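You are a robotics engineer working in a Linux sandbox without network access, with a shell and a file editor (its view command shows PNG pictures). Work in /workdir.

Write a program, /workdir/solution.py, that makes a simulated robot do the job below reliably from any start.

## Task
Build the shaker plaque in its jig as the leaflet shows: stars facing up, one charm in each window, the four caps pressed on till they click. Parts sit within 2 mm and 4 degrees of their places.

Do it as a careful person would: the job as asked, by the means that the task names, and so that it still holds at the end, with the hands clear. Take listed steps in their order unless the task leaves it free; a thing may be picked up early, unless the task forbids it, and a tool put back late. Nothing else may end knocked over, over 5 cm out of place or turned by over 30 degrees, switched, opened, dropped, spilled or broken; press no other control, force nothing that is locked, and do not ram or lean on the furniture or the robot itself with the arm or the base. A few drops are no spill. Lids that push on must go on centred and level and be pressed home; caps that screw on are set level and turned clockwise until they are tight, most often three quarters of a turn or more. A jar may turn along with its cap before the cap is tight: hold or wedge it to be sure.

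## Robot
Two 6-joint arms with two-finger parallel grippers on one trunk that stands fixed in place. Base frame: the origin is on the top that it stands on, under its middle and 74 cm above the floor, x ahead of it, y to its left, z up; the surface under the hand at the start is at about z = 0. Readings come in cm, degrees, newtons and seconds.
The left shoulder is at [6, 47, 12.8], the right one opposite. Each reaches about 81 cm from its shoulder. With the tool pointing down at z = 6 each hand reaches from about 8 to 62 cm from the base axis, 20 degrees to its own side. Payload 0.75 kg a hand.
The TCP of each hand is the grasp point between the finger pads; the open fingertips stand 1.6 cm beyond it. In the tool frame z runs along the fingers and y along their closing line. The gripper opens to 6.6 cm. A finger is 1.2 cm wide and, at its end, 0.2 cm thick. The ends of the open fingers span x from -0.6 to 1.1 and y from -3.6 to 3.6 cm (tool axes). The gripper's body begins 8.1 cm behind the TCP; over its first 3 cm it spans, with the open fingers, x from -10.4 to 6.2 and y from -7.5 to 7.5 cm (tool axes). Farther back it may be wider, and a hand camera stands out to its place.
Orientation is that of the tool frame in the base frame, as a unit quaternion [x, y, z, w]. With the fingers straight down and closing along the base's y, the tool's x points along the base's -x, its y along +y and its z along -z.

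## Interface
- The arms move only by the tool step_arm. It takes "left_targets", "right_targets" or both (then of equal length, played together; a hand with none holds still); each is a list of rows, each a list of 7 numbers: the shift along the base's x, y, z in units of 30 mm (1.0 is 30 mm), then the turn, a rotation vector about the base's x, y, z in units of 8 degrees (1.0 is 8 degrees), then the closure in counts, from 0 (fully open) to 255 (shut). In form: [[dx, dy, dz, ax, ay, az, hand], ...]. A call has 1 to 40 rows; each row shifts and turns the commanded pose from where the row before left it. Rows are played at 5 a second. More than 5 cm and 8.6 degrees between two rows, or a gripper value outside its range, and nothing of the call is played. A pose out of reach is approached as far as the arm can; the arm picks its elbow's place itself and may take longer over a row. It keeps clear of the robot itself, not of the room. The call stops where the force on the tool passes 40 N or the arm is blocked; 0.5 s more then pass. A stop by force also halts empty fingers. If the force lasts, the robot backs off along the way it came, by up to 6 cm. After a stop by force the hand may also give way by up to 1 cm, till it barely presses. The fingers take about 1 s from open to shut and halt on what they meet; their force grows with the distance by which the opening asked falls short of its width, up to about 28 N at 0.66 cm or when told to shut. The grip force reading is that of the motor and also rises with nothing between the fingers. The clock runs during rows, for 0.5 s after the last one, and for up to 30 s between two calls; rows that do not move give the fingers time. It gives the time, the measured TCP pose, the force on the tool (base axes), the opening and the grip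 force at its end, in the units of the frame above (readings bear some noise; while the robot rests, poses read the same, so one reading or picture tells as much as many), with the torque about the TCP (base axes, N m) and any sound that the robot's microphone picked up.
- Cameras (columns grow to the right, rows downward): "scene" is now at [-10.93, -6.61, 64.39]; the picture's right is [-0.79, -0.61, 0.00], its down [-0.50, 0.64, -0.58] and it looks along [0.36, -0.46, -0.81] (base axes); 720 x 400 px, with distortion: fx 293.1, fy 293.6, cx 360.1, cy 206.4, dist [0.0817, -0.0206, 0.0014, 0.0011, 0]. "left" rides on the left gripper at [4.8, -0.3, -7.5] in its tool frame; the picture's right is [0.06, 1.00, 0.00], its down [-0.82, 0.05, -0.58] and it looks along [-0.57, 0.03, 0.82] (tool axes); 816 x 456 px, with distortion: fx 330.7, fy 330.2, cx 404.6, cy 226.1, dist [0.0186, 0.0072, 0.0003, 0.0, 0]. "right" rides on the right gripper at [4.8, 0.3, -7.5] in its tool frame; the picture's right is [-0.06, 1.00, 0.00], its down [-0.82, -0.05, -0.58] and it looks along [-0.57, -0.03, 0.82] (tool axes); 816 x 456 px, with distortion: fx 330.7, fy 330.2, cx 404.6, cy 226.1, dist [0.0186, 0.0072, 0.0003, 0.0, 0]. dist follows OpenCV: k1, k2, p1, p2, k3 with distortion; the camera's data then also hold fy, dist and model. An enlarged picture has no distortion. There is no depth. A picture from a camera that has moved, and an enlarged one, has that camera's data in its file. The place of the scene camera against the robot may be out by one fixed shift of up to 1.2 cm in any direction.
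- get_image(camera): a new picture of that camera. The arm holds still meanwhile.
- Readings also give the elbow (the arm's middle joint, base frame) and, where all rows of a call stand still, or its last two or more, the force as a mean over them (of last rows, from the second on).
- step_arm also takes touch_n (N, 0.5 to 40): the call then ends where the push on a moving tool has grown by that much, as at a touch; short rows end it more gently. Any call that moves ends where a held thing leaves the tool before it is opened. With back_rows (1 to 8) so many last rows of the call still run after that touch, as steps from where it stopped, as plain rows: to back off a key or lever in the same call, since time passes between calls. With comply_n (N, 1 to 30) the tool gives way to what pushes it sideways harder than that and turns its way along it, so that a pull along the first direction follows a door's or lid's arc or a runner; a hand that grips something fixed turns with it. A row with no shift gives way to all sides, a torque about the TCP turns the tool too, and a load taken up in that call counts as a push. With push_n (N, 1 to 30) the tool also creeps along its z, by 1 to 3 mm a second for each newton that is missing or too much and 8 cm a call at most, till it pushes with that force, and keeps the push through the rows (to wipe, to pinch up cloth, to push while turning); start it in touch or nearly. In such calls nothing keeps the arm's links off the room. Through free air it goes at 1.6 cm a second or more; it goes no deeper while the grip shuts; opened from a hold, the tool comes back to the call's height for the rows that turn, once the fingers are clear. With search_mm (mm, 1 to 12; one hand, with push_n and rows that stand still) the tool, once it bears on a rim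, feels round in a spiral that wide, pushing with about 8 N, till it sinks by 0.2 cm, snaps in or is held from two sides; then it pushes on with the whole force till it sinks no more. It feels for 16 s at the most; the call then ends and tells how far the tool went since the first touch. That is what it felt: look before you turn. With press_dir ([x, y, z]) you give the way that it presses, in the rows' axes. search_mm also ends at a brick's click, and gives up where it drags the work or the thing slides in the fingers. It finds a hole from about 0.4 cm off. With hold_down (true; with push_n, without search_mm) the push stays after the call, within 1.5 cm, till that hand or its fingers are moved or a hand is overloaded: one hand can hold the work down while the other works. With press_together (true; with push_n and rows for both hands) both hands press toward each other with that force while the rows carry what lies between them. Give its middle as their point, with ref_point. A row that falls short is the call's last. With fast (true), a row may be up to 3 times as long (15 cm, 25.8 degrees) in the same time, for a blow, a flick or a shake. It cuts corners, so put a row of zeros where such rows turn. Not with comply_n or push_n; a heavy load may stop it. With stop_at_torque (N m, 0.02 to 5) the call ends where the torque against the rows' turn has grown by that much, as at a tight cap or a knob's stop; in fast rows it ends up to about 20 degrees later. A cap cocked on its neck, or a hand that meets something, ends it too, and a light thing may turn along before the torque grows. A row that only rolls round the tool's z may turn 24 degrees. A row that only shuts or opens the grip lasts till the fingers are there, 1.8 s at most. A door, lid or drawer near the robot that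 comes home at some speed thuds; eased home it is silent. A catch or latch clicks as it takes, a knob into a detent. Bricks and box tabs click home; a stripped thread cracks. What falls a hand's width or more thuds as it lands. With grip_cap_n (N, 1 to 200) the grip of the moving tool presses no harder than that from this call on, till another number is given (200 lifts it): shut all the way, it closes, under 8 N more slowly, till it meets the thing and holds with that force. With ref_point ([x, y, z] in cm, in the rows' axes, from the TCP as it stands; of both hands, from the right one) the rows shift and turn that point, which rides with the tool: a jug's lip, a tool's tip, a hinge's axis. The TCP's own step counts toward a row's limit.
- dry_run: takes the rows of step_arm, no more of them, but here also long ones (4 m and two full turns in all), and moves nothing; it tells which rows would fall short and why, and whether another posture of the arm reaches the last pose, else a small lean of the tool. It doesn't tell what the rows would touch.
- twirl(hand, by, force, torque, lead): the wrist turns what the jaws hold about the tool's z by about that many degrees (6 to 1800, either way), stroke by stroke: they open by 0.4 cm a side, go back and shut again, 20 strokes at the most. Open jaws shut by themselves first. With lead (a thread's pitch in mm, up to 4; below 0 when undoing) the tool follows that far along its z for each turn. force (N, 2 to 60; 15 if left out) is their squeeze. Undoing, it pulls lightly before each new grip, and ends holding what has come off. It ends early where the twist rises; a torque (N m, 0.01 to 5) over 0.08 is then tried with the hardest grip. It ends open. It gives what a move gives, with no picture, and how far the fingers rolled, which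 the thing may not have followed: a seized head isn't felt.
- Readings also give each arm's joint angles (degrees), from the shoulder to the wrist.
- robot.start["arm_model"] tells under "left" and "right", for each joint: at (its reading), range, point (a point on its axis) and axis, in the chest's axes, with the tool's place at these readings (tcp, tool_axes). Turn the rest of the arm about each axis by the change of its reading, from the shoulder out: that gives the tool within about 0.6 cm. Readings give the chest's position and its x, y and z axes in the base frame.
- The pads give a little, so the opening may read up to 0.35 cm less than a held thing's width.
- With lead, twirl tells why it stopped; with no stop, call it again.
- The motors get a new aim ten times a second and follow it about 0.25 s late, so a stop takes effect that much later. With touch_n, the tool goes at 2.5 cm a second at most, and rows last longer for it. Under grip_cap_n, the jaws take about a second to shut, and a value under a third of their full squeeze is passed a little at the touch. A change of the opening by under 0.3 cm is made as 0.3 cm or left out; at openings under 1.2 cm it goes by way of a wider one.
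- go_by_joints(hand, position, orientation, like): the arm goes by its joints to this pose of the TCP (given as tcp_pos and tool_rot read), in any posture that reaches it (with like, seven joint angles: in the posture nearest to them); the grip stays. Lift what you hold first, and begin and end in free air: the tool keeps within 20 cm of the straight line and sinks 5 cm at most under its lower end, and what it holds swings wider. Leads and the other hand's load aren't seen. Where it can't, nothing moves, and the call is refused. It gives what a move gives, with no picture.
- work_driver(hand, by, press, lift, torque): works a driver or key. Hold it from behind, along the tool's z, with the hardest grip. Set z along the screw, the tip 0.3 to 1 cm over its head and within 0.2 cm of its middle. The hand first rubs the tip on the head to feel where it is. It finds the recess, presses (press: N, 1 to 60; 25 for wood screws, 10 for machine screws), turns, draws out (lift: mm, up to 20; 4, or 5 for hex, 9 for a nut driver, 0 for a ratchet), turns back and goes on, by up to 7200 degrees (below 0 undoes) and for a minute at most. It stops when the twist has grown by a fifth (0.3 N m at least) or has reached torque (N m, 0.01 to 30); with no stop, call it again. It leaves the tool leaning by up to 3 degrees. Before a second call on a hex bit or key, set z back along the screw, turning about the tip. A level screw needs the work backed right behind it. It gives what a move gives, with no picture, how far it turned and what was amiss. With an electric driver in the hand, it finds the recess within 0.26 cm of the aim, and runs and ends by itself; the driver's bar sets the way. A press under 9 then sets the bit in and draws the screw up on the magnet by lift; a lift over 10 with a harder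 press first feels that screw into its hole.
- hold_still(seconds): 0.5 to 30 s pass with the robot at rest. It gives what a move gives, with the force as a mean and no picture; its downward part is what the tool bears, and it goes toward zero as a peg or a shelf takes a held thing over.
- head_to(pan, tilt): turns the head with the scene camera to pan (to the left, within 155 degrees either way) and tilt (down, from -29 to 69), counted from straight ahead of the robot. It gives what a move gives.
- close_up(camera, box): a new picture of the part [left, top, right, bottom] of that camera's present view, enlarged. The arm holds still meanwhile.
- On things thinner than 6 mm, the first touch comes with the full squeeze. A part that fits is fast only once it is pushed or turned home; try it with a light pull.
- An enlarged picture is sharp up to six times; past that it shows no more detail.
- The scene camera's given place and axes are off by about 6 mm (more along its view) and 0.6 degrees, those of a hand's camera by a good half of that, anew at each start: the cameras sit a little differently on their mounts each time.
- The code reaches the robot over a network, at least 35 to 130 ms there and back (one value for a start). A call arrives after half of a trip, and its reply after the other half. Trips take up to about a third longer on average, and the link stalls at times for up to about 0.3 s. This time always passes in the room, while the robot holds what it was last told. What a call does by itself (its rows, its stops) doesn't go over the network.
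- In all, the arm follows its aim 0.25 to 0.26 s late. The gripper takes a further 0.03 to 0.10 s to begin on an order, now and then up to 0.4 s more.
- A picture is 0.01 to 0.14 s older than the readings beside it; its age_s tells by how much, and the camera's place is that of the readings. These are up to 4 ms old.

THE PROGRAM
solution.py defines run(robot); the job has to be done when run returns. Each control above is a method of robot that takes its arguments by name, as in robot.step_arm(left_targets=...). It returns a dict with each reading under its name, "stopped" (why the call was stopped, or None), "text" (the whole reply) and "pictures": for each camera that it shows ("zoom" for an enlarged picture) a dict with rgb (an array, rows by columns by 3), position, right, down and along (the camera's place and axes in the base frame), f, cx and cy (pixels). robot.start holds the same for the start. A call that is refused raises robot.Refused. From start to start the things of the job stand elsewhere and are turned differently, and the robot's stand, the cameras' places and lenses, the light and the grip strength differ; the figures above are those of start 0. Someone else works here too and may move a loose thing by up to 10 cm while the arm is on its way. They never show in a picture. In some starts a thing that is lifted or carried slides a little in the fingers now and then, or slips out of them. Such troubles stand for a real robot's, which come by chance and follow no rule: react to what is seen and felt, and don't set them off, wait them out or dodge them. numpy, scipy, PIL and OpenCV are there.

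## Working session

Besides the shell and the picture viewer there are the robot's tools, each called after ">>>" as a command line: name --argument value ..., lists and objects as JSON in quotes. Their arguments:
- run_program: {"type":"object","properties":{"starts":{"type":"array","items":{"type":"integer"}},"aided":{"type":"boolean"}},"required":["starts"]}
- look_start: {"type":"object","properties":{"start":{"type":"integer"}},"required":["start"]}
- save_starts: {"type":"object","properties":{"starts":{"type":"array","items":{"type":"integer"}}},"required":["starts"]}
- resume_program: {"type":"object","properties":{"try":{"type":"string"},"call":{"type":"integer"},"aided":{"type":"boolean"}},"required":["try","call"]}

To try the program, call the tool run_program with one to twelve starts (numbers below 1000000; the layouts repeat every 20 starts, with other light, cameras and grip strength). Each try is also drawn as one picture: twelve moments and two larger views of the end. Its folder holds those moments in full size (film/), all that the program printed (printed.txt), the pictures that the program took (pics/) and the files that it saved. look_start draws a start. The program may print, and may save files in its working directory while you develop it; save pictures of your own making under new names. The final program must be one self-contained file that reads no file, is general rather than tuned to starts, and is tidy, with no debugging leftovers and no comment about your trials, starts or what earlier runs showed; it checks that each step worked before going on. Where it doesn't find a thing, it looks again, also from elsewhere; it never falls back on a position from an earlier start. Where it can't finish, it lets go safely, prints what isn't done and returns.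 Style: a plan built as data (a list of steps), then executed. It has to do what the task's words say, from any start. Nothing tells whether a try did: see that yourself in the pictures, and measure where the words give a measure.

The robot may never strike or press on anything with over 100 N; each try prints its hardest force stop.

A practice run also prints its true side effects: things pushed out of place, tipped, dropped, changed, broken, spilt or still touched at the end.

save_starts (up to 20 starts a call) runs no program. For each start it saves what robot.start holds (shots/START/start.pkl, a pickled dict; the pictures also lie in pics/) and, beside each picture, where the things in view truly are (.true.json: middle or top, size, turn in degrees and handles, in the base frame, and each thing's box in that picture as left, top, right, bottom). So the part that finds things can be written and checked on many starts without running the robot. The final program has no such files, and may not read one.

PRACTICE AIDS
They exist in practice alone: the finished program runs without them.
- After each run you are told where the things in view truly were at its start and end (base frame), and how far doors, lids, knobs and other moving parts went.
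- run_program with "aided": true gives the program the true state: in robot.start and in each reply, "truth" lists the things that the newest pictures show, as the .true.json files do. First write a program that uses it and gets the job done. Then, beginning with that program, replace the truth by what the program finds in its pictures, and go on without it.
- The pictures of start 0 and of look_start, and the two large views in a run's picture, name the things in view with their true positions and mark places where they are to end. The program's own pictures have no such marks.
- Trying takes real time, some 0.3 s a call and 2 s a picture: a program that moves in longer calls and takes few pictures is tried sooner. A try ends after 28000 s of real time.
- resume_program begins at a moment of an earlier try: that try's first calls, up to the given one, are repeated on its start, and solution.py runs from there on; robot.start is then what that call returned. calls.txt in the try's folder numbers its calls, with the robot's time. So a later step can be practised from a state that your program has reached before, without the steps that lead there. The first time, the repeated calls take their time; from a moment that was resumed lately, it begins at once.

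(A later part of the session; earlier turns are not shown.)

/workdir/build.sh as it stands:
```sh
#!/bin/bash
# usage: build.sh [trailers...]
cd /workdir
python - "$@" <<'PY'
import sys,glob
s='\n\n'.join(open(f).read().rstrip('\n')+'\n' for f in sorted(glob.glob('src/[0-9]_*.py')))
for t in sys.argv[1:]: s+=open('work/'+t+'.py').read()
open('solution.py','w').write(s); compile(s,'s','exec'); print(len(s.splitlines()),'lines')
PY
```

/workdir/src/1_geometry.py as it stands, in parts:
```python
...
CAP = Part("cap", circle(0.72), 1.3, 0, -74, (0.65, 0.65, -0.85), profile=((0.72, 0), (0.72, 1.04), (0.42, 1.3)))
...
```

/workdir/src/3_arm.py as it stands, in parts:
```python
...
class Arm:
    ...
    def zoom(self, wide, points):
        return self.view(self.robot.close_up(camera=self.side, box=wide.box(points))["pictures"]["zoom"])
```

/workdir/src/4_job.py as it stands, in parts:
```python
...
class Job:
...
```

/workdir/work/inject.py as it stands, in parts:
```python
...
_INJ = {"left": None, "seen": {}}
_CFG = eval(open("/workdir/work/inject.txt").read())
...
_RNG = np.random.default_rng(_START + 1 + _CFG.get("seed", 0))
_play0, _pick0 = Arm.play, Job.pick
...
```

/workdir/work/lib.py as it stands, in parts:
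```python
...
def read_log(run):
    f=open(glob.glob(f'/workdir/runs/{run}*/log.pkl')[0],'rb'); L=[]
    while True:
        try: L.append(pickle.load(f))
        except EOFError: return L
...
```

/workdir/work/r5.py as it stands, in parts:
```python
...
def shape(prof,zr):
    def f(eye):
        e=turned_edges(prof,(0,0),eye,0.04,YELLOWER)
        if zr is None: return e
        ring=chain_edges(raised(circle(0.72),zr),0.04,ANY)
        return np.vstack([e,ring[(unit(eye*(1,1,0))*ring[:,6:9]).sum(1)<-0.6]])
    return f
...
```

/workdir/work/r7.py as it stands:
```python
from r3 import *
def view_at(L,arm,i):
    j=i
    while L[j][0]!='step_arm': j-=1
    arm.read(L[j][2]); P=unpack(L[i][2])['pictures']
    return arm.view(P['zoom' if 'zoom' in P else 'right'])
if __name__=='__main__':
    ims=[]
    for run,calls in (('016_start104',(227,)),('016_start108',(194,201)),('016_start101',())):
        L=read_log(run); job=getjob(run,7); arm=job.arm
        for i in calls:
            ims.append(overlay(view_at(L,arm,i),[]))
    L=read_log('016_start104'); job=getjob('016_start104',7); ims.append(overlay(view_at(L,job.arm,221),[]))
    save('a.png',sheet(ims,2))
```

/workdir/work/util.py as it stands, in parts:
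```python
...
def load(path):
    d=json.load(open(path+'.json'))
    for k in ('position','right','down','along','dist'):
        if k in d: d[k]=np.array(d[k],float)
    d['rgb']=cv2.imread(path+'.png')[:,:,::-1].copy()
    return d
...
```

>>> run_program --starts '[200,201,202,203,204,205,206,207,208,209]'

```text
start 200: the program ran to its end; ended at 760 s after 503 calls; force stops 0; side effects: none; picture: runs/026_start200/film.png
truly, at the start (base frame, cm): starry backing board middle [38.2, -23.7, 1.6], turned -93.0 degrees; thick spacer frame middle [20.9, -43.7, 1.9], turned -90.0 degrees; clear pane middle [30.2, -43.4, 1.6], turned -95.0 degrees; teal front frame middle [39.2, -43.5, 1.6], turned -86.0 degrees; yellow star charm middle [44.6, -19.6, 0.5], turned -59.0 degrees; red heart charm middle [18.5, -8.8, 0.5], turned -78.0 degrees; pink disc charm middle [35.9, -10.8, 0.5], turned 73.0 degrees; brass press cap middle [40.2, -12.4, 0.7], turned -60.0 degrees; brass press cap middle [19.6, -29.6, 0.7], turned 78.0 degrees; brass press cap middle [34.1, -6.2, 0.7], turned 103.0 degrees; brass press cap middle [26.2, -1.0, 0.7], turned 68.0 degrees; yellow dotty washi roll middle [29.9, 7.3, 0.8], turned 164.0 degrees; red dotty washi roll middle [21.9, 7.3, 0.8], turned 90.0 degrees; thumb nut middle [38.9, 10.8, 0.7], turned 90.0 degrees; blue dotty washi roll middle [29.9, 15.3, 0.8], turned -85.0 degrees; pink dotty washi roll middle [21.9, 15.3, 0.8], turned -11.0 degrees
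truly, at the end (base frame, cm): starry backing board middle [27.9, -23.3, 2.2], turned -90.0 degrees; thick spacer frame middle [27.9, -23.2, 2.8], turned -90.0 degrees; clear pane middle [27.9, -23.3, 3.5], turned -90.0 degrees; teal front frame middle [27.9, -23.2, 3.8], turned -90.0 degrees; yellow star charm middle [28.0, -19.3, 2.8], turned -90.0 degrees; red heart charm middle [28.0, -23.3, 2.8], turned -90.0 degrees; pink disc charm middle [27.9, -27.2, 2.8], turned 73.0 degrees; brass press cap middle [29.4, -16.4, 4.7], turned -60.0 degrees; brass press cap middle [26.2, -16.4, 4.7], turned 77.0 degrees; brass press cap middle [26.3, -30.2, 4.7], turned 104.0 degrees; brass press cap middle [29.5, -30.2, 4.7], turned 68.0 degrees; plaque back middle [27.8, -23.3, 2.8], turned -90.0 degrees; washi stand leaflet middle [58.3, 29.8, 13.3], turned -90.0 degrees; shaker plaque leaflet middle [58.3, -27.2, 13.3], turned -90.0 degrees
The plaque is built.

start 201: the program ran to its end; ended at 812 s after 500 calls; force stops 0; side effects: none; picture: runs/026_start201/film.png
truly, at the start (base frame, cm): starry backing board middle [38.0, -23.6, 1.6], turned -89.0 degrees; thick spacer frame middle [20.9, -43.7, 1.9], turned -90.0 degrees; clear pane middle [29.5, -43.6, 1.6], turned -97.0 degrees; teal front frame middle [38.2, -43.3, 1.6], turned -88.0 degrees; yellow star charm middle [45.4, -2.7, 0.5], turned 159.0 degrees; red heart charm middle [18.8, -3.2, 0.5], turned -54.0 degrees; pink disc charm middle [43.8, -8.5, 0.5], turned -138.0 degrees; brass press cap middle [35.6, -7.1, 0.7], turned -50.0 degrees; brass press cap middle [30.7, -2.9, 0.7], turned -56.0 degrees; brass press cap middle [39.5, -13.2, 0.7], turned 105.0 degrees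; brass press cap middle [4.2, -19.8, 0.7], turned 99.0 degrees; keeper bar middle [38.9, 49.8, 0.5], turned -90.0 degrees; orange dotty washi roll middle [29.9, 44.3, 0.8], turned 127.0 degrees; teal dotty washi roll middle [29.9, 52.3, 0.8], turned -122.0 degrees; plaque back middle [27.9, -23.2, 2.8], turned -90.0 degrees; washi stand leaflet middle [58.3, 29.8, 13.3], turned -90.0 degrees
truly, at the end (base frame, cm): starry backing board middle [27.8, -23.2, 2.2], turned -90.0 degrees; thick spacer frame middle [27.9, -23.3, 2.8], turned -90.0 degrees; clear pane middle [27.9, -23.2, 3.5], turned -90.0 degrees; teal front frame middle [27.9, -23.2, 3.8], turned -90.0 degrees; yellow star charm middle [27.8, -19.4, 2.8], turned 125.0 degrees; red heart charm middle [28.0, -23.3, 2.8], turned -90.0 degrees; pink disc charm middle [27.9, -27.3, 2.8], turned -139.0 degrees; brass press cap middle [29.4, -16.4, 4.7], turned -51.0 degrees; brass press cap middle [26.3, -30.2, 4.7], turned -56.0 degrees; brass press cap middle [26.2, -16.4, 4.7], turned 104.0 degrees; brass press cap middle [29.5, -30.2, 4.7], turned 98.0 degrees; keeper bar middle [38.9, 49.8, 0.5], turned -90.0 degrees; orange dotty washi roll middle [29.9, 44.3, 0.8], turned 127.0 degrees; teal dotty washi roll middle [29.9, 52.3, 0.8], turned -122.0 degrees; washi stand leaflet middle [58.3, 29.8, 13.3], turned -90.0 degrees; green dotty washi roll middle [21.9, 44.3, 0.8], turned -159.0 degrees
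The plaque is built.

start 202: the program ran to its end; ended at 716 s after 462 calls; force stops 0; side effects: none; picture: runs/026_start202/film.png
truly, at the start (base frame, cm): starry backing board middle [38.9, -23.2, 1.6], turned -90.0 degrees; thick spacer frame middle [20.9, -43.7, 1.9], turned -90.0 degrees; clear pane middle [29.9, -43.7, 1.6], turned -90.0 degrees; teal front frame middle [38.9, -43.7, 1.6], turned -90.0 degrees; yellow star charm middle [10.7, -24.2, 0.5], turned 39.0 degrees; red heart charm middle [10.6, -7.3, 0.5], turned -79.0 degrees; pink disc charm middle [3.1, -17.3, 0.5], turned -138.0 degrees; brass press cap middle [11.8, -18.6, 0.7], turned 8.0 degrees; brass press cap middle [41.0, -0.3, 0.7], turned -76.0 degrees; brass press cap middle [35.1, -9.9, 0.7], turned -35.0 degrees; brass press cap middle [20.6, -22.0, 0.7], turned -6.0 degrees; keeper bar middle [38.9, 49.8, 0.5], turned -90.0 degrees; orange dotty washi roll middle [29.9, 44.3, 0.8], turned 127.0 degrees; teal dotty washi roll middle [29.9, 52.3, 0.8], turned -122.0 degrees; plaque back middle [27.9, -23.2, 2.8], turned -90.0 degrees; washi stand leaflet middle [58.3, 29.8, 13.3], turned -90.0 degrees
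truly, at the end (base frame, cm): starry backing board middle [27.9, -23.2, 2.2], turned -90.0 degrees; thick spacer frame middle [27.9, -23.2, 2.8], turned -90.0 degrees; clear pane middle [27.8, -23.2, 3.5], turned -90.0 degrees; teal front frame middle [27.9, -23.3, 3.8], turned -90.0 degrees; yellow star charm middle [27.8, -19.2, 2.8], turned 54.0 degrees; red heart charm middle [28.0, -23.3, 2.8], turned -90.0 degrees; pink disc charm middle [27.9, -27.2, 2.8], turned -138.0 degrees; brass press cap middle [26.3, -30.2, 4.7], turned 7.0 degrees; brass press cap middle [29.5, -30.2, 4.7], turned -76.0 degrees; brass press cap middle [29.4, -16.4, 4.7], turned -35.0 degrees; brass press cap middle [26.2, -16.4, 4.7], turned -6.0 degrees; keeper bar middle [38.9, 49.8, 0.5], turned -90.0 degrees; orange dotty washi roll middle [29.9, 44.3, 0.8], turned 127.0 degrees; teal dotty washi roll middle [29.9, 52.3, 0.8], turned -122.0 degrees; washi stand leaflet middle [58.3, 29.8, 13.3], turned -90.0 degrees; green dotty washi roll middle [21.9, 44.3, 0.8], turned -159.0 degrees
The plaque is built.

start 203: the program ran to its end; ended at 713 s after 454 calls; force stops 0; side effects: none; picture: runs/026_start203/film.png
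truly, at the start (base frame, cm): starry backing board middle [38.5, -23.7, 1.6], turned -90.0 degrees; thick spacer frame middle [20.9, -43.8, 1.9], turned -90.0 degrees; clear pane middle [29.9, -43.5, 1.6], turned -91.0 degrees; teal front frame middle [38.1, -43.8, 1.6], turned -92.0 degrees; yellow star charm middle [29.6, 1.3, 0.5], turned 115.0 degrees; red heart charm middle [24.1, 1.8, 0.5], turned -116.0 degrees; pink disc charm middle [12.3, -20.9, 0.5], turned -107.0 degrees; brass press cap middle [19.3, -31.2, 0.7], turned -27.0 degrees; brass press cap middle [29.0, -7.9, 0.7], turned -161.0 degrees; brass press cap middle [34.1, -8.4, 0.7], turned 138.0 degrees; brass press cap middle [20.4, -20.0, 0.7], turned 81.0 degrees; keeper bar middle [38.9, 49.7, 0.5], turned -90.0 degrees; orange dotty washi roll middle [29.9, 44.3, 0.8], turned 127.0 degrees; shaker plaque leaflet middle [53.6, -39.4, 13.3], turned -89.0 degrees; washi stand leaflet middle [58.3, 29.8, 13.3], turned -90.0 degrees; iron stand base middle [28.9, 29.7, 5.1], turned -90.0 degrees
truly, at the end (base frame, cm): starry backing board middle [27.9, -23.3, 2.2], turned -90.0 degrees; thick spacer frame middle [27.9, -23.2, 2.8], turned -90.0 degrees; clear pane middle [27.9, -23.3, 3.5], turned -90.0 degrees; teal front frame middle [27.9, -23.2, 3.8], turned -90.0 degrees; yellow star charm middle [27.8, -19.3, 2.8], turned 126.0 degrees; red heart charm middle [28.0, -23.2, 2.8], turned -90.0 degrees; pink disc charm middle [27.9, -27.3, 2.8], turned -108.0 degrees; brass press cap middle [29.4, -16.4, 4.7], turned -28.0 degrees; brass press cap middle [26.2, -30.2, 4.7], turned -162.0 degrees; brass press cap middle [29.4, -30.2, 4.7], turned 138.0 degrees; brass press cap middle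 [26.2, -16.4, 4.7], turned 80.0 degrees; keeper bar middle [38.9, 49.7, 0.5], turned -90.0 degrees; orange dotty washi roll middle [29.9, 44.3, 0.8], turned 127.0 degrees; teal dotty washi roll middle [29.9, 52.2, 0.8], turned -122.0 degrees; washi stand leaflet middle [58.3, 29.8, 13.3], turned -90.0 degrees; green dotty washi roll middle [21.9, 44.3, 0.8], turned -159.0 degrees
The plaque is built.

start 204: the program ran to its end; ended at 740 s after 471 calls; force stops 0; side effects: none; picture: runs/026_start204/film.png
truly, at the start (base frame, cm): starry backing board middle [38.9, -23.2, 1.6], turned -90.0 degrees; thick spacer frame middle [20.9, -43.7, 1.9], turned -90.0 degrees; clear pane middle [29.0, -43.2, 1.6], turned -90.0 degrees; teal front frame middle [38.9, -43.7, 1.6], turned -90.0 degrees; yellow star charm middle [19.0, -19.3, 0.5], turned 57.0 degrees; red heart charm middle [30.0, -9.3, 0.5], turned -120.0 degrees; pink disc charm middle [41.4, -2.7, 0.5], turned 47.0 degrees; brass press cap middle [32.5, -1.8, 0.7], turned 172.0 degrees; brass press cap middle [37.4, -9.3, 0.7], turned 152.0 degrees; brass press cap middle [21.0, -13.7, 0.7], turned -74.0 degrees; brass press cap middle [14.8, -34.9, 0.7], turned -104.0 degrees; keeper bar middle [38.9, 49.8, 0.5], turned -90.0 degrees; washi stand leaflet middle [58.3, 29.8, 13.3], turned -90.0 degrees; iron stand base middle [28.9, 29.8, 5.1], turned -90.0 degrees; wooden spindle middle [39.9, 20.8, 3.7], turned 90.0 degrees; brass tube middle [19.9, 22.3, 3.2], turned -90.0 degrees
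truly, at the end (base frame, cm): starry backing board middle [27.8, -23.2, 2.2], turned -90.0 degrees; thick spacer frame middle [27.8, -23.2, 2.8], turned -90.0 degrees; clear pane middle [27.9, -23.3, 3.5], turned -90.0 degrees; teal front frame middle [27.8, -23.2, 3.8], turned -90.0 degrees; yellow star charm middle [27.8, -19.2, 2.8], turned 53.0 degrees; red heart charm middle [27.8, -23.3, 2.8], turned -91.0 degrees; pink disc charm middle [27.8, -27.3, 2.8], turned 47.0 degrees; brass press cap middle [29.5, -30.2, 4.7], turned 170.0 degrees; brass press cap middle [26.3, -30.2, 4.7], turned 152.0 degrees; brass press cap middle [26.2, -16.4, 4.7], turned -74.0 degrees; brass press cap middle [29.4, -16.4, 4.7], turned -104.0 degrees; keeper bar middle [38.9, 49.8, 0.5], turned -90.0 degrees; orange dotty washi roll middle [29.9, 44.3, 0.8], turned 127.0 degrees; teal dotty washi roll middle [29.9, 52.3, 0.8], turned -122.0 degrees; green dotty washi roll middle [21.9, 44.3, 0.8], turned -159.0 degrees; washi stand leaflet middle [58.3, 29.8, 13.3], turned -90.0 degrees
The plaque is built.

start 205: the program ran to its end; ended at 702 s after 464 calls; force stops 0; side effects: none; picture: runs/026_start205/film.png
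truly, at the start (base frame, cm): starry backing board middle [39.2, -23.2, 1.6], turned -83.0 degrees; thick spacer frame middle [20.9, -43.7, 1.9], turned -90.0 degrees; clear pane middle [29.8, -44.1, 1.6], turned -93.0 degrees; teal front frame middle [39.7, -44.2, 1.6], turned -92.0 degrees; yellow star charm middle [38.7, -10.9, 0.5], turned -28.0 degrees; red heart charm middle [19.0, -4.4, 0.5], turned -120.0 degrees; pink disc charm middle [15.0, -32.1, 0.5], turned -120.0 degrees; brass press cap middle [19.7, -24.0, 0.7], turned 117.0 degrees; brass press cap middle [13.4, -16.1, 0.7], turned -62.0 degrees; brass press cap middle [33.6, -11.0, 0.7], turned -50.0 degrees; brass press cap middle [25.2, 1.9, 0.7], turned -76.0 degrees; keeper bar middle [38.9, 49.8, 0.5], turned -90.0 degrees; orange dotty washi roll middle [29.9, 44.3, 0.8], turned 127.0 degrees; green dotty washi roll middle [21.9, 44.3, 0.8], turned -159.0 degrees; washi stand leaflet middle [58.3, 29.8, 13.3], turned -90.0 degrees; iron stand base middle [28.9, 29.8, 5.1], turned -90.0 degrees
truly, at the end (base frame, cm): starry backing board middle [27.9, -23.3, 2.2], turned -90.0 degrees; thick spacer frame middle [27.9, -23.2, 2.8], turned -90.0 degrees; clear pane middle [27.9, -23.2, 3.5], turned -90.0 degrees; teal front frame middle [27.9, -23.2, 3.8], turned -90.0 degrees; yellow star charm middle [28.1, -19.1, 2.8], turned -18.0 degrees; red heart charm middle [27.9, -23.3, 2.8], turned -90.0 degrees; pink disc charm middle [27.9, -27.2, 2.8], turned -119.0 degrees; brass press cap middle [26.2, -16.4, 4.7], turned 117.0 degrees; brass press cap middle [26.3, -30.2, 4.7], turned -61.0 degrees; brass press cap middle [29.4, -16.4, 4.7], turned -50.0 degrees; brass press cap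 middle [29.5, -30.2, 4.7], turned -78.0 degrees; keeper bar middle [38.9, 49.8, 0.5], turned -90.0 degrees; orange dotty washi roll middle [29.9, 44.3, 0.8], turned 127.0 degrees; teal dotty washi roll middle [29.9, 52.3, 0.8], turned -122.0 degrees; green dotty washi roll middle [21.9, 44.3, 0.8], turned -159.0 degrees; washi stand leaflet middle [58.3, 29.8, 13.3], turned -90.0 degrees
The plaque is built.

start 206: the program ran to its end; ended at 765 s after 493 calls; force stops 0; side effects: none; picture: runs/026_start206/film.png
truly, at the start (base frame, cm): starry backing board middle [38.0, -24.0, 1.6], turned -92.0 degrees; thick spacer frame middle [20.9, -43.7, 1.9], turned -90.0 degrees; clear pane middle [29.9, -44.0, 1.6], turned -86.0 degrees; teal front frame middle [39.4, -43.6, 1.6], turned -96.0 degrees; yellow star charm middle [30.7, -6.2, 0.5], turned 8.0 degrees; red heart charm middle [9.8, -5.6, 0.5], turned -93.0 degrees; pink disc charm middle [6.9, -19.9, 0.5], turned -177.0 degrees; brass press cap middle [36.9, -11.7, 0.7], turned 146.0 degrees; brass press cap middle [24.2, -2.4, 0.7], turned 5.0 degrees; brass press cap middle [16.1, 10.5, 0.7], turned -34.0 degrees; brass press cap middle [15.3, -23.8, 0.7], turned -18.0 degrees; keeper bar middle [38.9, 49.8, 0.5], turned -90.0 degrees; orange dotty washi roll middle [29.9, 44.3, 0.8], turned 127.0 degrees; teal dotty washi roll middle [29.9, 52.3, 0.8], turned -122.0 degrees; plaque back middle [27.9, -23.2, 2.8], turned -90.0 degrees; washi stand leaflet middle [58.3, 29.8, 13.3], turned -90.0 degrees
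truly, at the end (base frame, cm): starry backing board middle [27.9, -23.4, 2.2], turned -90.0 degrees; thick spacer frame middle [27.9, -23.4, 2.8], turned -90.0 degrees; clear pane middle [27.9, -23.2, 3.5], turned -90.0 degrees; teal front frame middle [27.9, -23.3, 3.8], turned -90.0 degrees; yellow star charm middle [27.9, -19.2, 2.8], turned -18.0 degrees; red heart charm middle [27.9, -23.4, 2.8], turned -90.0 degrees; pink disc charm middle [27.9, -27.4, 2.8], turned -177.0 degrees; brass press cap middle [26.2, -16.4, 4.7], turned 146.0 degrees; brass press cap middle [26.3, -30.2, 4.7], turned 4.0 degrees; brass press cap middle [29.5, -30.2, 4.7], turned -35.0 degrees; brass press cap middle [29.4, -16.4, 4.7], turned -19.0 degrees; keeper bar middle [38.9, 49.8, 0.5], turned -90.0 degrees; orange dotty washi roll middle [29.9, 44.3, 0.8], turned 127.0 degrees; teal dotty washi roll middle [29.9, 52.3, 0.8], turned -122.0 degrees; washi stand leaflet middle [58.3, 29.8, 13.3], turned -90.0 degrees; green dotty washi roll middle [21.9, 44.3, 0.8], turned -159.0 degrees
Setback: the heart charm is not where it should be
The plaque is built.

start 207: the program ran to its end; ended at 894 s after 573 calls; force stops 0; side effects: none; picture: runs/026_start207/film.png
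truly, at the start (base frame, cm): starry backing board middle [38.9, -23.2, 1.6], turned -90.0 degrees; thick spacer frame middle [20.9, -43.7, 1.9], turned -90.0 degrees; clear pane middle [30.3, -43.5, 1.6], turned -90.0 degrees; teal front frame middle [39.7, -44.4, 1.6], turned -87.0 degrees; yellow star charm middle [12.8, -27.4, 0.5], turned -128.0 degrees; red heart charm middle [28.7, -9.0, 0.5], turned -65.0 degrees; pink disc charm middle [13.5, -32.7, 0.5], turned 116.0 degrees; brass press cap middle [38.2, -9.3, 0.7], turned -78.0 degrees; brass press cap middle [34.7, -4.7, 0.7], turned 126.0 degrees; brass press cap middle [14.7, -11.5, 0.7], turned 155.0 degrees; brass press cap middle [39.2, -1.1, 0.7], turned -166.0 degrees; keeper bar middle [38.9, 49.8, 0.5], turned -90.0 degrees; orange dotty washi roll middle [29.9, 44.3, 0.8], turned 127.0 degrees; teal dotty washi roll middle [29.9, 52.3, 0.8], turned -122.0 degrees; washi stand leaflet middle [58.3, 29.8, 13.3], turned -90.0 degrees; green dotty washi roll middle [21.9, 44.3, 0.8], turned -159.0 degrees
truly, at the end (base frame, cm): starry backing board middle [27.9, -23.2, 2.2], turned -90.0 degrees; thick spacer frame middle [27.8, -23.2, 2.8], turned -90.0 degrees; clear pane middle [27.9, -23.3, 3.5], turned -90.0 degrees; teal front frame middle [27.9, -23.2, 3.8], turned -90.0 degrees; yellow star charm middle [27.8, -19.5, 2.8], turned -162.0 degrees; red heart charm middle [27.8, -23.2, 2.8], turned -91.0 degrees; pink disc charm middle [27.8, -27.3, 2.8], turned 116.0 degrees; brass press cap middle [26.2, -16.4, 4.7], turned -78.0 degrees; brass press cap middle [26.3, -30.2, 4.7], turned 131.0 degrees; brass press cap middle [29.5, -30.2, 4.7], turned 153.0 degrees; brass press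 cap middle [29.4, -16.4, 4.7], turned -166.0 degrees; keeper bar middle [38.9, 49.8, 0.5], turned -90.0 degrees; orange dotty washi roll middle [29.9, 44.3, 0.8], turned 127.0 degrees; teal dotty washi roll middle [29.9, 52.3, 0.8], turned -122.0 degrees; washi stand leaflet middle [58.3, 29.8, 13.3], turned -90.0 degrees; green dotty washi roll middle [21.9, 44.3, 0.8], turned -159.0 degrees
Setback: the cap has moved
The plaque is built.

start 208: the program ran to its end; ended at 860 s after 503 calls; force stops 0; side effects: none; picture: runs/026_start208/film.png
truly, at the start (base frame, cm): starry backing board middle [43.9, -23.2, 1.6], turned -90.0 degrees; thick spacer frame middle [25.9, -43.7, 1.9], turned -90.0 degrees; clear pane middle [34.3, -44.2, 1.6], turned -89.0 degrees; teal front frame middle [44.2, -44.0, 1.6], turned -91.0 degrees; yellow star charm middle [31.5, -4.9, 0.5], turned 49.0 degrees; red heart charm middle [21.9, -2.4, 0.5], turned -126.0 degrees; pink disc charm middle [16.3, -14.6, 0.5], turned 22.0 degrees; brass press cap middle [46.9, 0.4, 0.7], turned -98.0 degrees; brass press cap middle [40.8, -6.8, 0.7], turned 7.0 degrees; brass press cap middle [23.1, -28.2, 0.7], turned -41.0 degrees; brass press cap middle [32.8, 0.6, 0.7], turned -67.0 degrees; red dotty washi roll middle [26.9, 7.3, 0.8], turned 90.0 degrees; yellow dotty washi roll middle [34.9, 7.3, 0.8], turned 164.0 degrees; pink dotty washi roll middle [26.9, 15.3, 0.8], turned -11.0 degrees; blue dotty washi roll middle [34.9, 15.3, 0.8], turned -85.0 degrees; thumb nut middle [43.9, 10.8, 0.7], turned 90.0 degrees
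truly, at the end (base frame, cm): starry backing board middle [32.9, -23.3, 2.2], turned -90.0 degrees; thick spacer frame middle [32.9, -23.3, 2.8], turned -90.0 degrees; clear pane middle [32.9, -23.2, 3.5], turned -90.0 degrees; teal front frame middle [32.9, -23.3, 3.8], turned -90.0 degrees; yellow star charm middle [32.8, -19.4, 2.8], turned 55.0 degrees; red heart charm middle [32.9, -23.3, 2.8], turned -90.0 degrees; pink disc charm middle [32.9, -27.3, 2.8], turned 22.0 degrees; brass press cap middle [34.5, -30.2, 4.7], turned -98.0 degrees; brass press cap middle [34.4, -16.4, 4.7], turned 7.0 degrees; brass press cap middle [31.2, -16.4, 4.7], turned -40.0 degrees; brass press cap middle [31.3, -30.2, 4.7], turned -67.0 degrees; plaque back middle [32.9, -23.3, 2.8], turned -90.0 degrees; washi stand leaflet middle [63.3, 29.8, 13.3], turned -90.0 degrees; shaker plaque leaflet middle [61.2, -32.9, 13.3], turned -88.0 degrees; keeper bar middle [43.9, 49.8, 0.5], turned -90.0 degrees
The plaque is built.

start 209: the program ran to its end; ended at 829 s after 513 calls; force stops 0; side effects: none; picture: runs/026_start209/film.png
truly, at the start (base frame, cm): starry backing board middle [38.9, -23.2, 1.6], turned -90.0 degrees; thick spacer frame middle [20.9, -43.7, 1.9], turned -90.0 degrees; clear pane middle [30.7, -43.4, 1.6], turned -89.0 degrees; teal front frame middle [38.9, -43.7, 1.6], turned -90.0 degrees; yellow star charm middle [36.4, -8.0, 0.5], turned 60.0 degrees; red heart charm middle [24.5, 0.0, 0.5], turned -92.0 degrees; pink disc charm middle [32.8, -2.7, 0.5], turned 29.0 degrees; brass press cap middle [13.1, -8.1, 0.7], turned -56.0 degrees; brass press cap middle [17.5, -21.4, 0.7], turned -127.0 degrees; brass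 press cap middle [23.9, -9.7, 0.7], turned -64.0 degrees; brass press cap middle [31.9, -7.5, 0.7], turned -20.0 degrees; keeper bar middle [38.9, 49.8, 0.5], turned -90.0 degrees; orange dotty washi roll middle [29.9, 44.3, 0.8], turned 127.0 degrees; washi stand leaflet middle [58.3, 29.8, 13.3], turned -90.0 degrees; iron stand base middle [28.9, 29.8, 5.1], turned -90.0 degrees; wooden spindle middle [39.9, 20.8, 3.7], turned 90.0 degrees
truly, at the end (base frame, cm): starry backing board middle [27.9, -23.2, 2.2], turned -90.0 degrees; thick spacer frame middle [27.8, -23.3, 2.8], turned -90.0 degrees; clear pane middle [27.9, -23.3, 3.5], turned -90.0 degrees; teal front frame middle [27.9, -23.3, 3.8], turned -90.0 degrees; yellow star charm middle [27.7, -19.1, 2.8], turned 54.0 degrees; red heart charm middle [27.8, -23.3, 2.8], turned -90.0 degrees; pink disc charm middle [27.9, -27.3, 2.8], turned 29.0 degrees; brass press cap middle [29.5, -30.2, 4.7], turned -58.0 degrees; brass press cap middle [26.2, -16.4, 4.7], turned -128.0 degrees; brass press cap middle [29.4, -16.4, 4.7], turned -65.0 degrees; brass press cap middle [26.3, -30.2, 4.7], turned -19.0 degrees; keeper bar middle [38.9, 49.8, 0.5], turned -90.0 degrees; orange dotty washi roll middle [29.9, 44.3, 0.8], turned 127.0 degrees; teal dotty washi roll middle [29.9, 52.3, 0.8], turned -122.0 degrees; green dotty washi roll middle [21.9, 44.3, 0.8], turned -159.0 degrees; washi stand leaflet middle [58.3, 29.8, 13.3], turned -90.0 degrees
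Setback: the arm stopped: stopped in row 6 (right hand): the held thing left the tool; the commanded pose is now the measured one
Setback: the star charm is not where it should be
The plaque is built.
```

View /workdir/runs/026_start207/film.png

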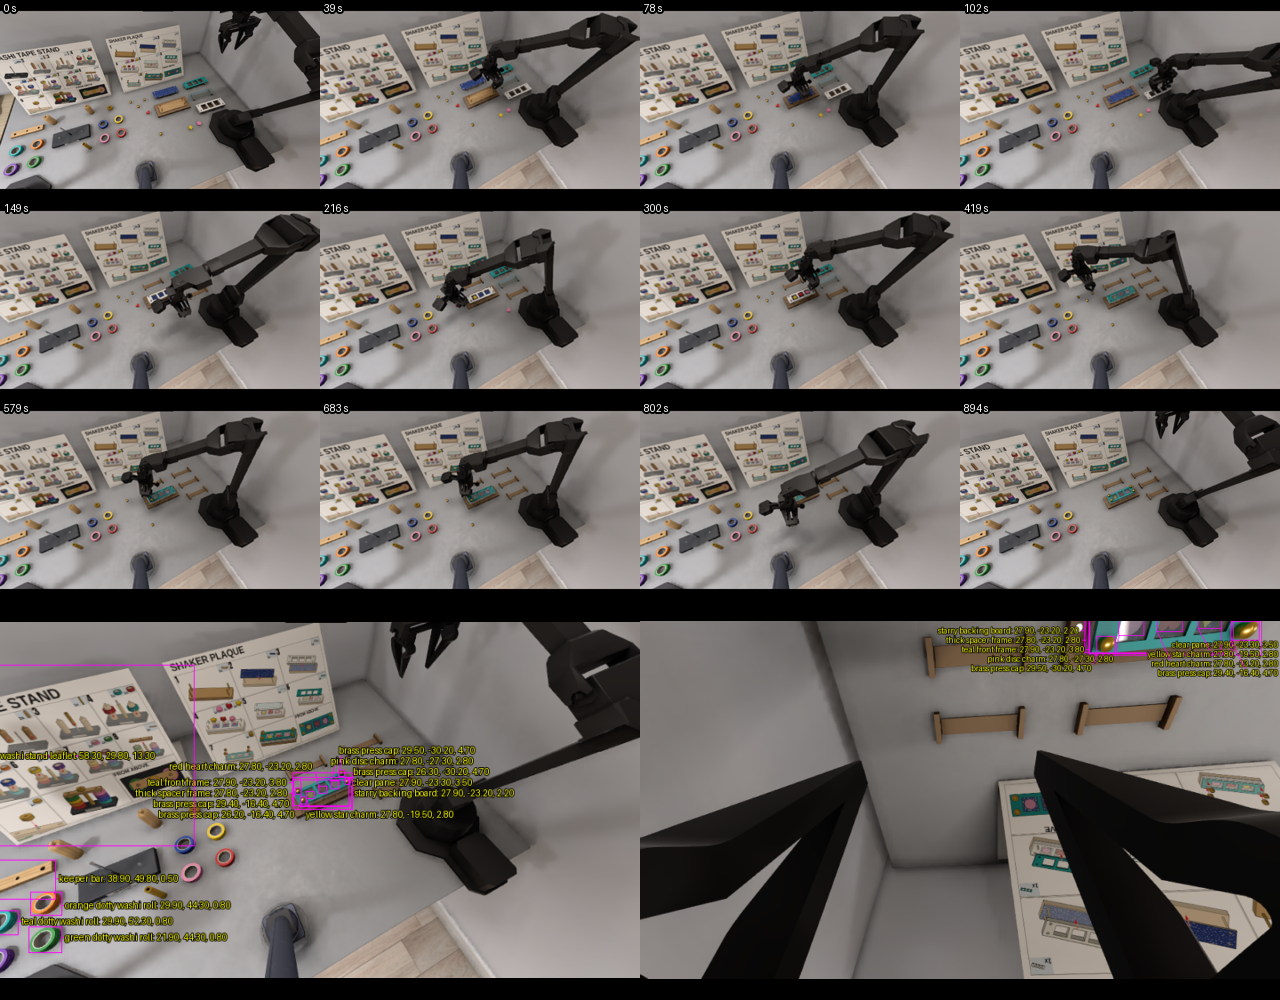

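```bash
cd /workdir && ls runs/026_start207 runs/026_start207/film; ls runs/026_start207/pics | tail -5; cat start0/pics/000_scene.true.json 2>/dev/null | head -c 1200; ls start0 start0/pics shots/0 shots/0/pics
```

```text
runs/026_start207:
calls.txt
film
film.png
pics
printed.txt
solution.py

runs/026_start207/film:
00_0s.png
01_39s.png
02_78s.png
03_102s.png
04_149s.png
05_216s.png
06_300s.png
07_419s.png
08_579s.png
09_683s.png
10_802s.png
11_894s.png
607_zoom.png
611_right.json
611_right.png
612_zoom.json
612_zoom.png
shots/0:
pics
start.pkl

shots/0/pics:
000_left.json
000_left.png
000_left.true.json
000_right.json
000_right.png
000_right.true.json
000_scene.json
000_scene.png
000_scene.true.json

start0:
pics

start0/pics:
000_left.json
000_left.png
000_right.json
000_right.png
000_scene.json
000_scene.png
```

```bash
cd /workdir && ls runs/026_start207/pics | head -24 | tr '\n' ' '; python - <<'EOF'
import cv2,glob,numpy as np
fs=sorted(glob.glob('runs/026_start207/pics/*zoom.png'))[:4]
last=sorted(glob.glob('runs/026_start207/pics/*right.png'))[-1]
a=cv2.imread(fs[2]); print(a.shape, fs)
b=cv2.imread(last)
a=cv2.resize(a,(int(a.shape[1]*456/a.shape[0]),456),interpolation=cv2.INTER_CUBIC)
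cv2.imwrite('work/a.png',np.vstack([cv2.resize(a,(816,456)),b]))
EOF
```

```text
000_left.json 000_left.png 000_right.json 000_right.png 000_scene.json 000_scene.png 003_scene.json 003_scene.png 004_zoom.json 004_zoom.png 005_zoom.json 005_zoom.png 006_zoom.json 006_zoom.png 007_zoom.json 007_zoom.png 010_right.json 010_right.png 012_right.json 012_right.png 015_right.json 015_right.png 017_right.json 017_right.png (399, 720, 3) ['runs/026_start207/pics/004_zoom.png', 'runs/026_start207/pics/005_zoom.png', 'runs/026_start207/pics/006_zoom.png', 'runs/026_start207/pics/007_zoom.png']
```

View /workdir/work/a.png

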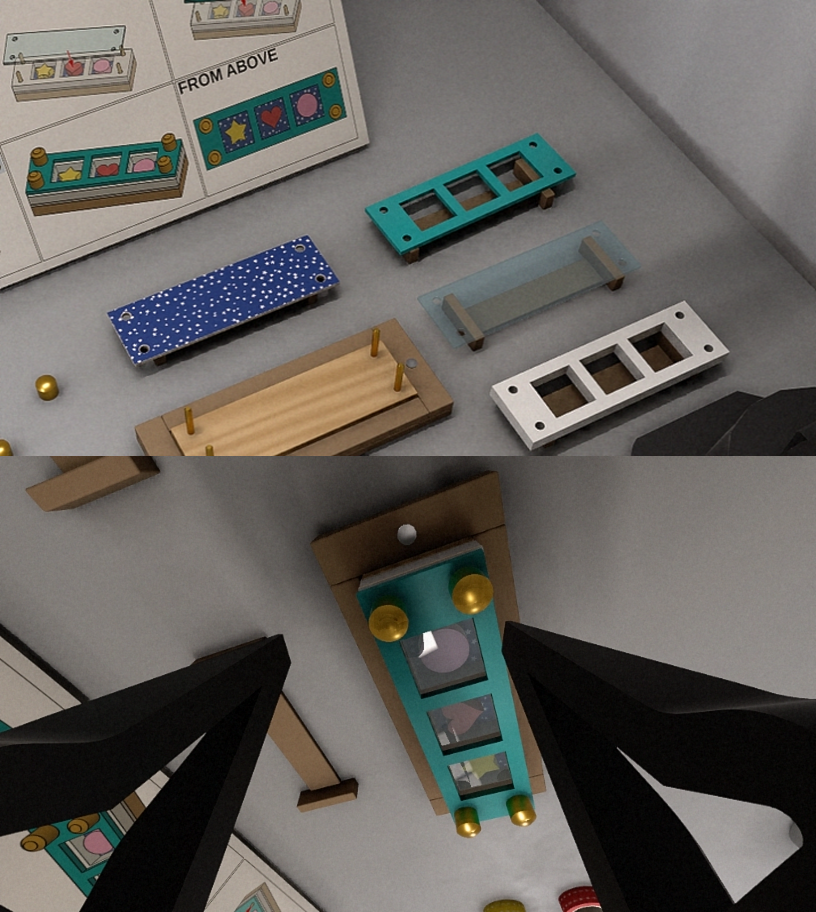

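```bash
cd /workdir/work && cat > q16.py <<'EOF'
from r7 import *
for run in ('024_start60','024_start66'):
    L=read_log(run); N=[l.split() for l in open(f'/workdir/runs/{run}/notes.txt')]
    s=None; out=[]
    for w in N:
        if len(w)<3: continue
        if w[2]=='shut': s=int(w[0]); out.append('|')
        if s and (w[2] in('entered','down') or w[2:4]==['at','window']):
            out.append((w[2],sum(len(L[i][1]['right_targets']) for i in range(s+1,int(w[0])+1) if L[i][0]=='step_arm')))
    print(out)
EOF
python q16.py
```

```text
['|', ('entered', 62), ('down', 69), '|', ('entered', 65), ('down', 73), '|', ('at', 92), '|', ('at', 107), ('at', 160), '|', ('at', 89), '|', ('entered', 80), ('down', 85), '|', ('entered', 79), ('down', 83), '|', ('entered', 131), '|', ('entered', 63), '|', ('entered', 122), '|', ('entered', 127)]
['|', ('entered', 129), ('down', 137), '|', ('entered', 106), ('down', 114), '|', ('at', 89), ('at', 140), '|', ('at', 79), '|', ('at', 68), '|', ('entered', 94), ('down', 99), '|', ('entered', 93), ('down', 97), '|', ('entered', 103), '|', ('entered', 98), '|', ('entered', 84), '|', ('entered', 102)]
```

```bash
cd /workdir && cat >> work/inject.py <<'EOF'
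_lower0, _pick1 = Job.lower, Job.pick
def _pick2(self, part, sighting):
    _INJ["late"] = False
    if _START % 2 and _START >= _CFG["from"]:
        kind = "layer" if part.is_layer else "cap" if part is CAP else "charm"
        key = ("late", part.name, len(self.plaque.caps)); n = _INJ["seen"][key] = _INJ["seen"].get(key, 0) + 1
        _INJ["job"], _INJ["left"], _INJ["late"] = self, None, n <= _CFG[kind][0]
        return _pick0(self, part, sighting)
    return _pick1(self, part, sighting)
def _lower(self, z):
    if _INJ.get("late"): _INJ["late"], _INJ["left"] = False, int(_RNG.integers(0, 17 if self.load.part.is_layer else 9))
    return _lower0(self, z)
Job.pick, Job.lower = _pick2, _lower
EOF
echo '{"from":1000,"layer":(1,12,80),"charm":(1,15,75),"cap":(0,12,85),"seed":7}' > work/inject.txt; ./build.sh dev inject
```

```text
1940 lines
```

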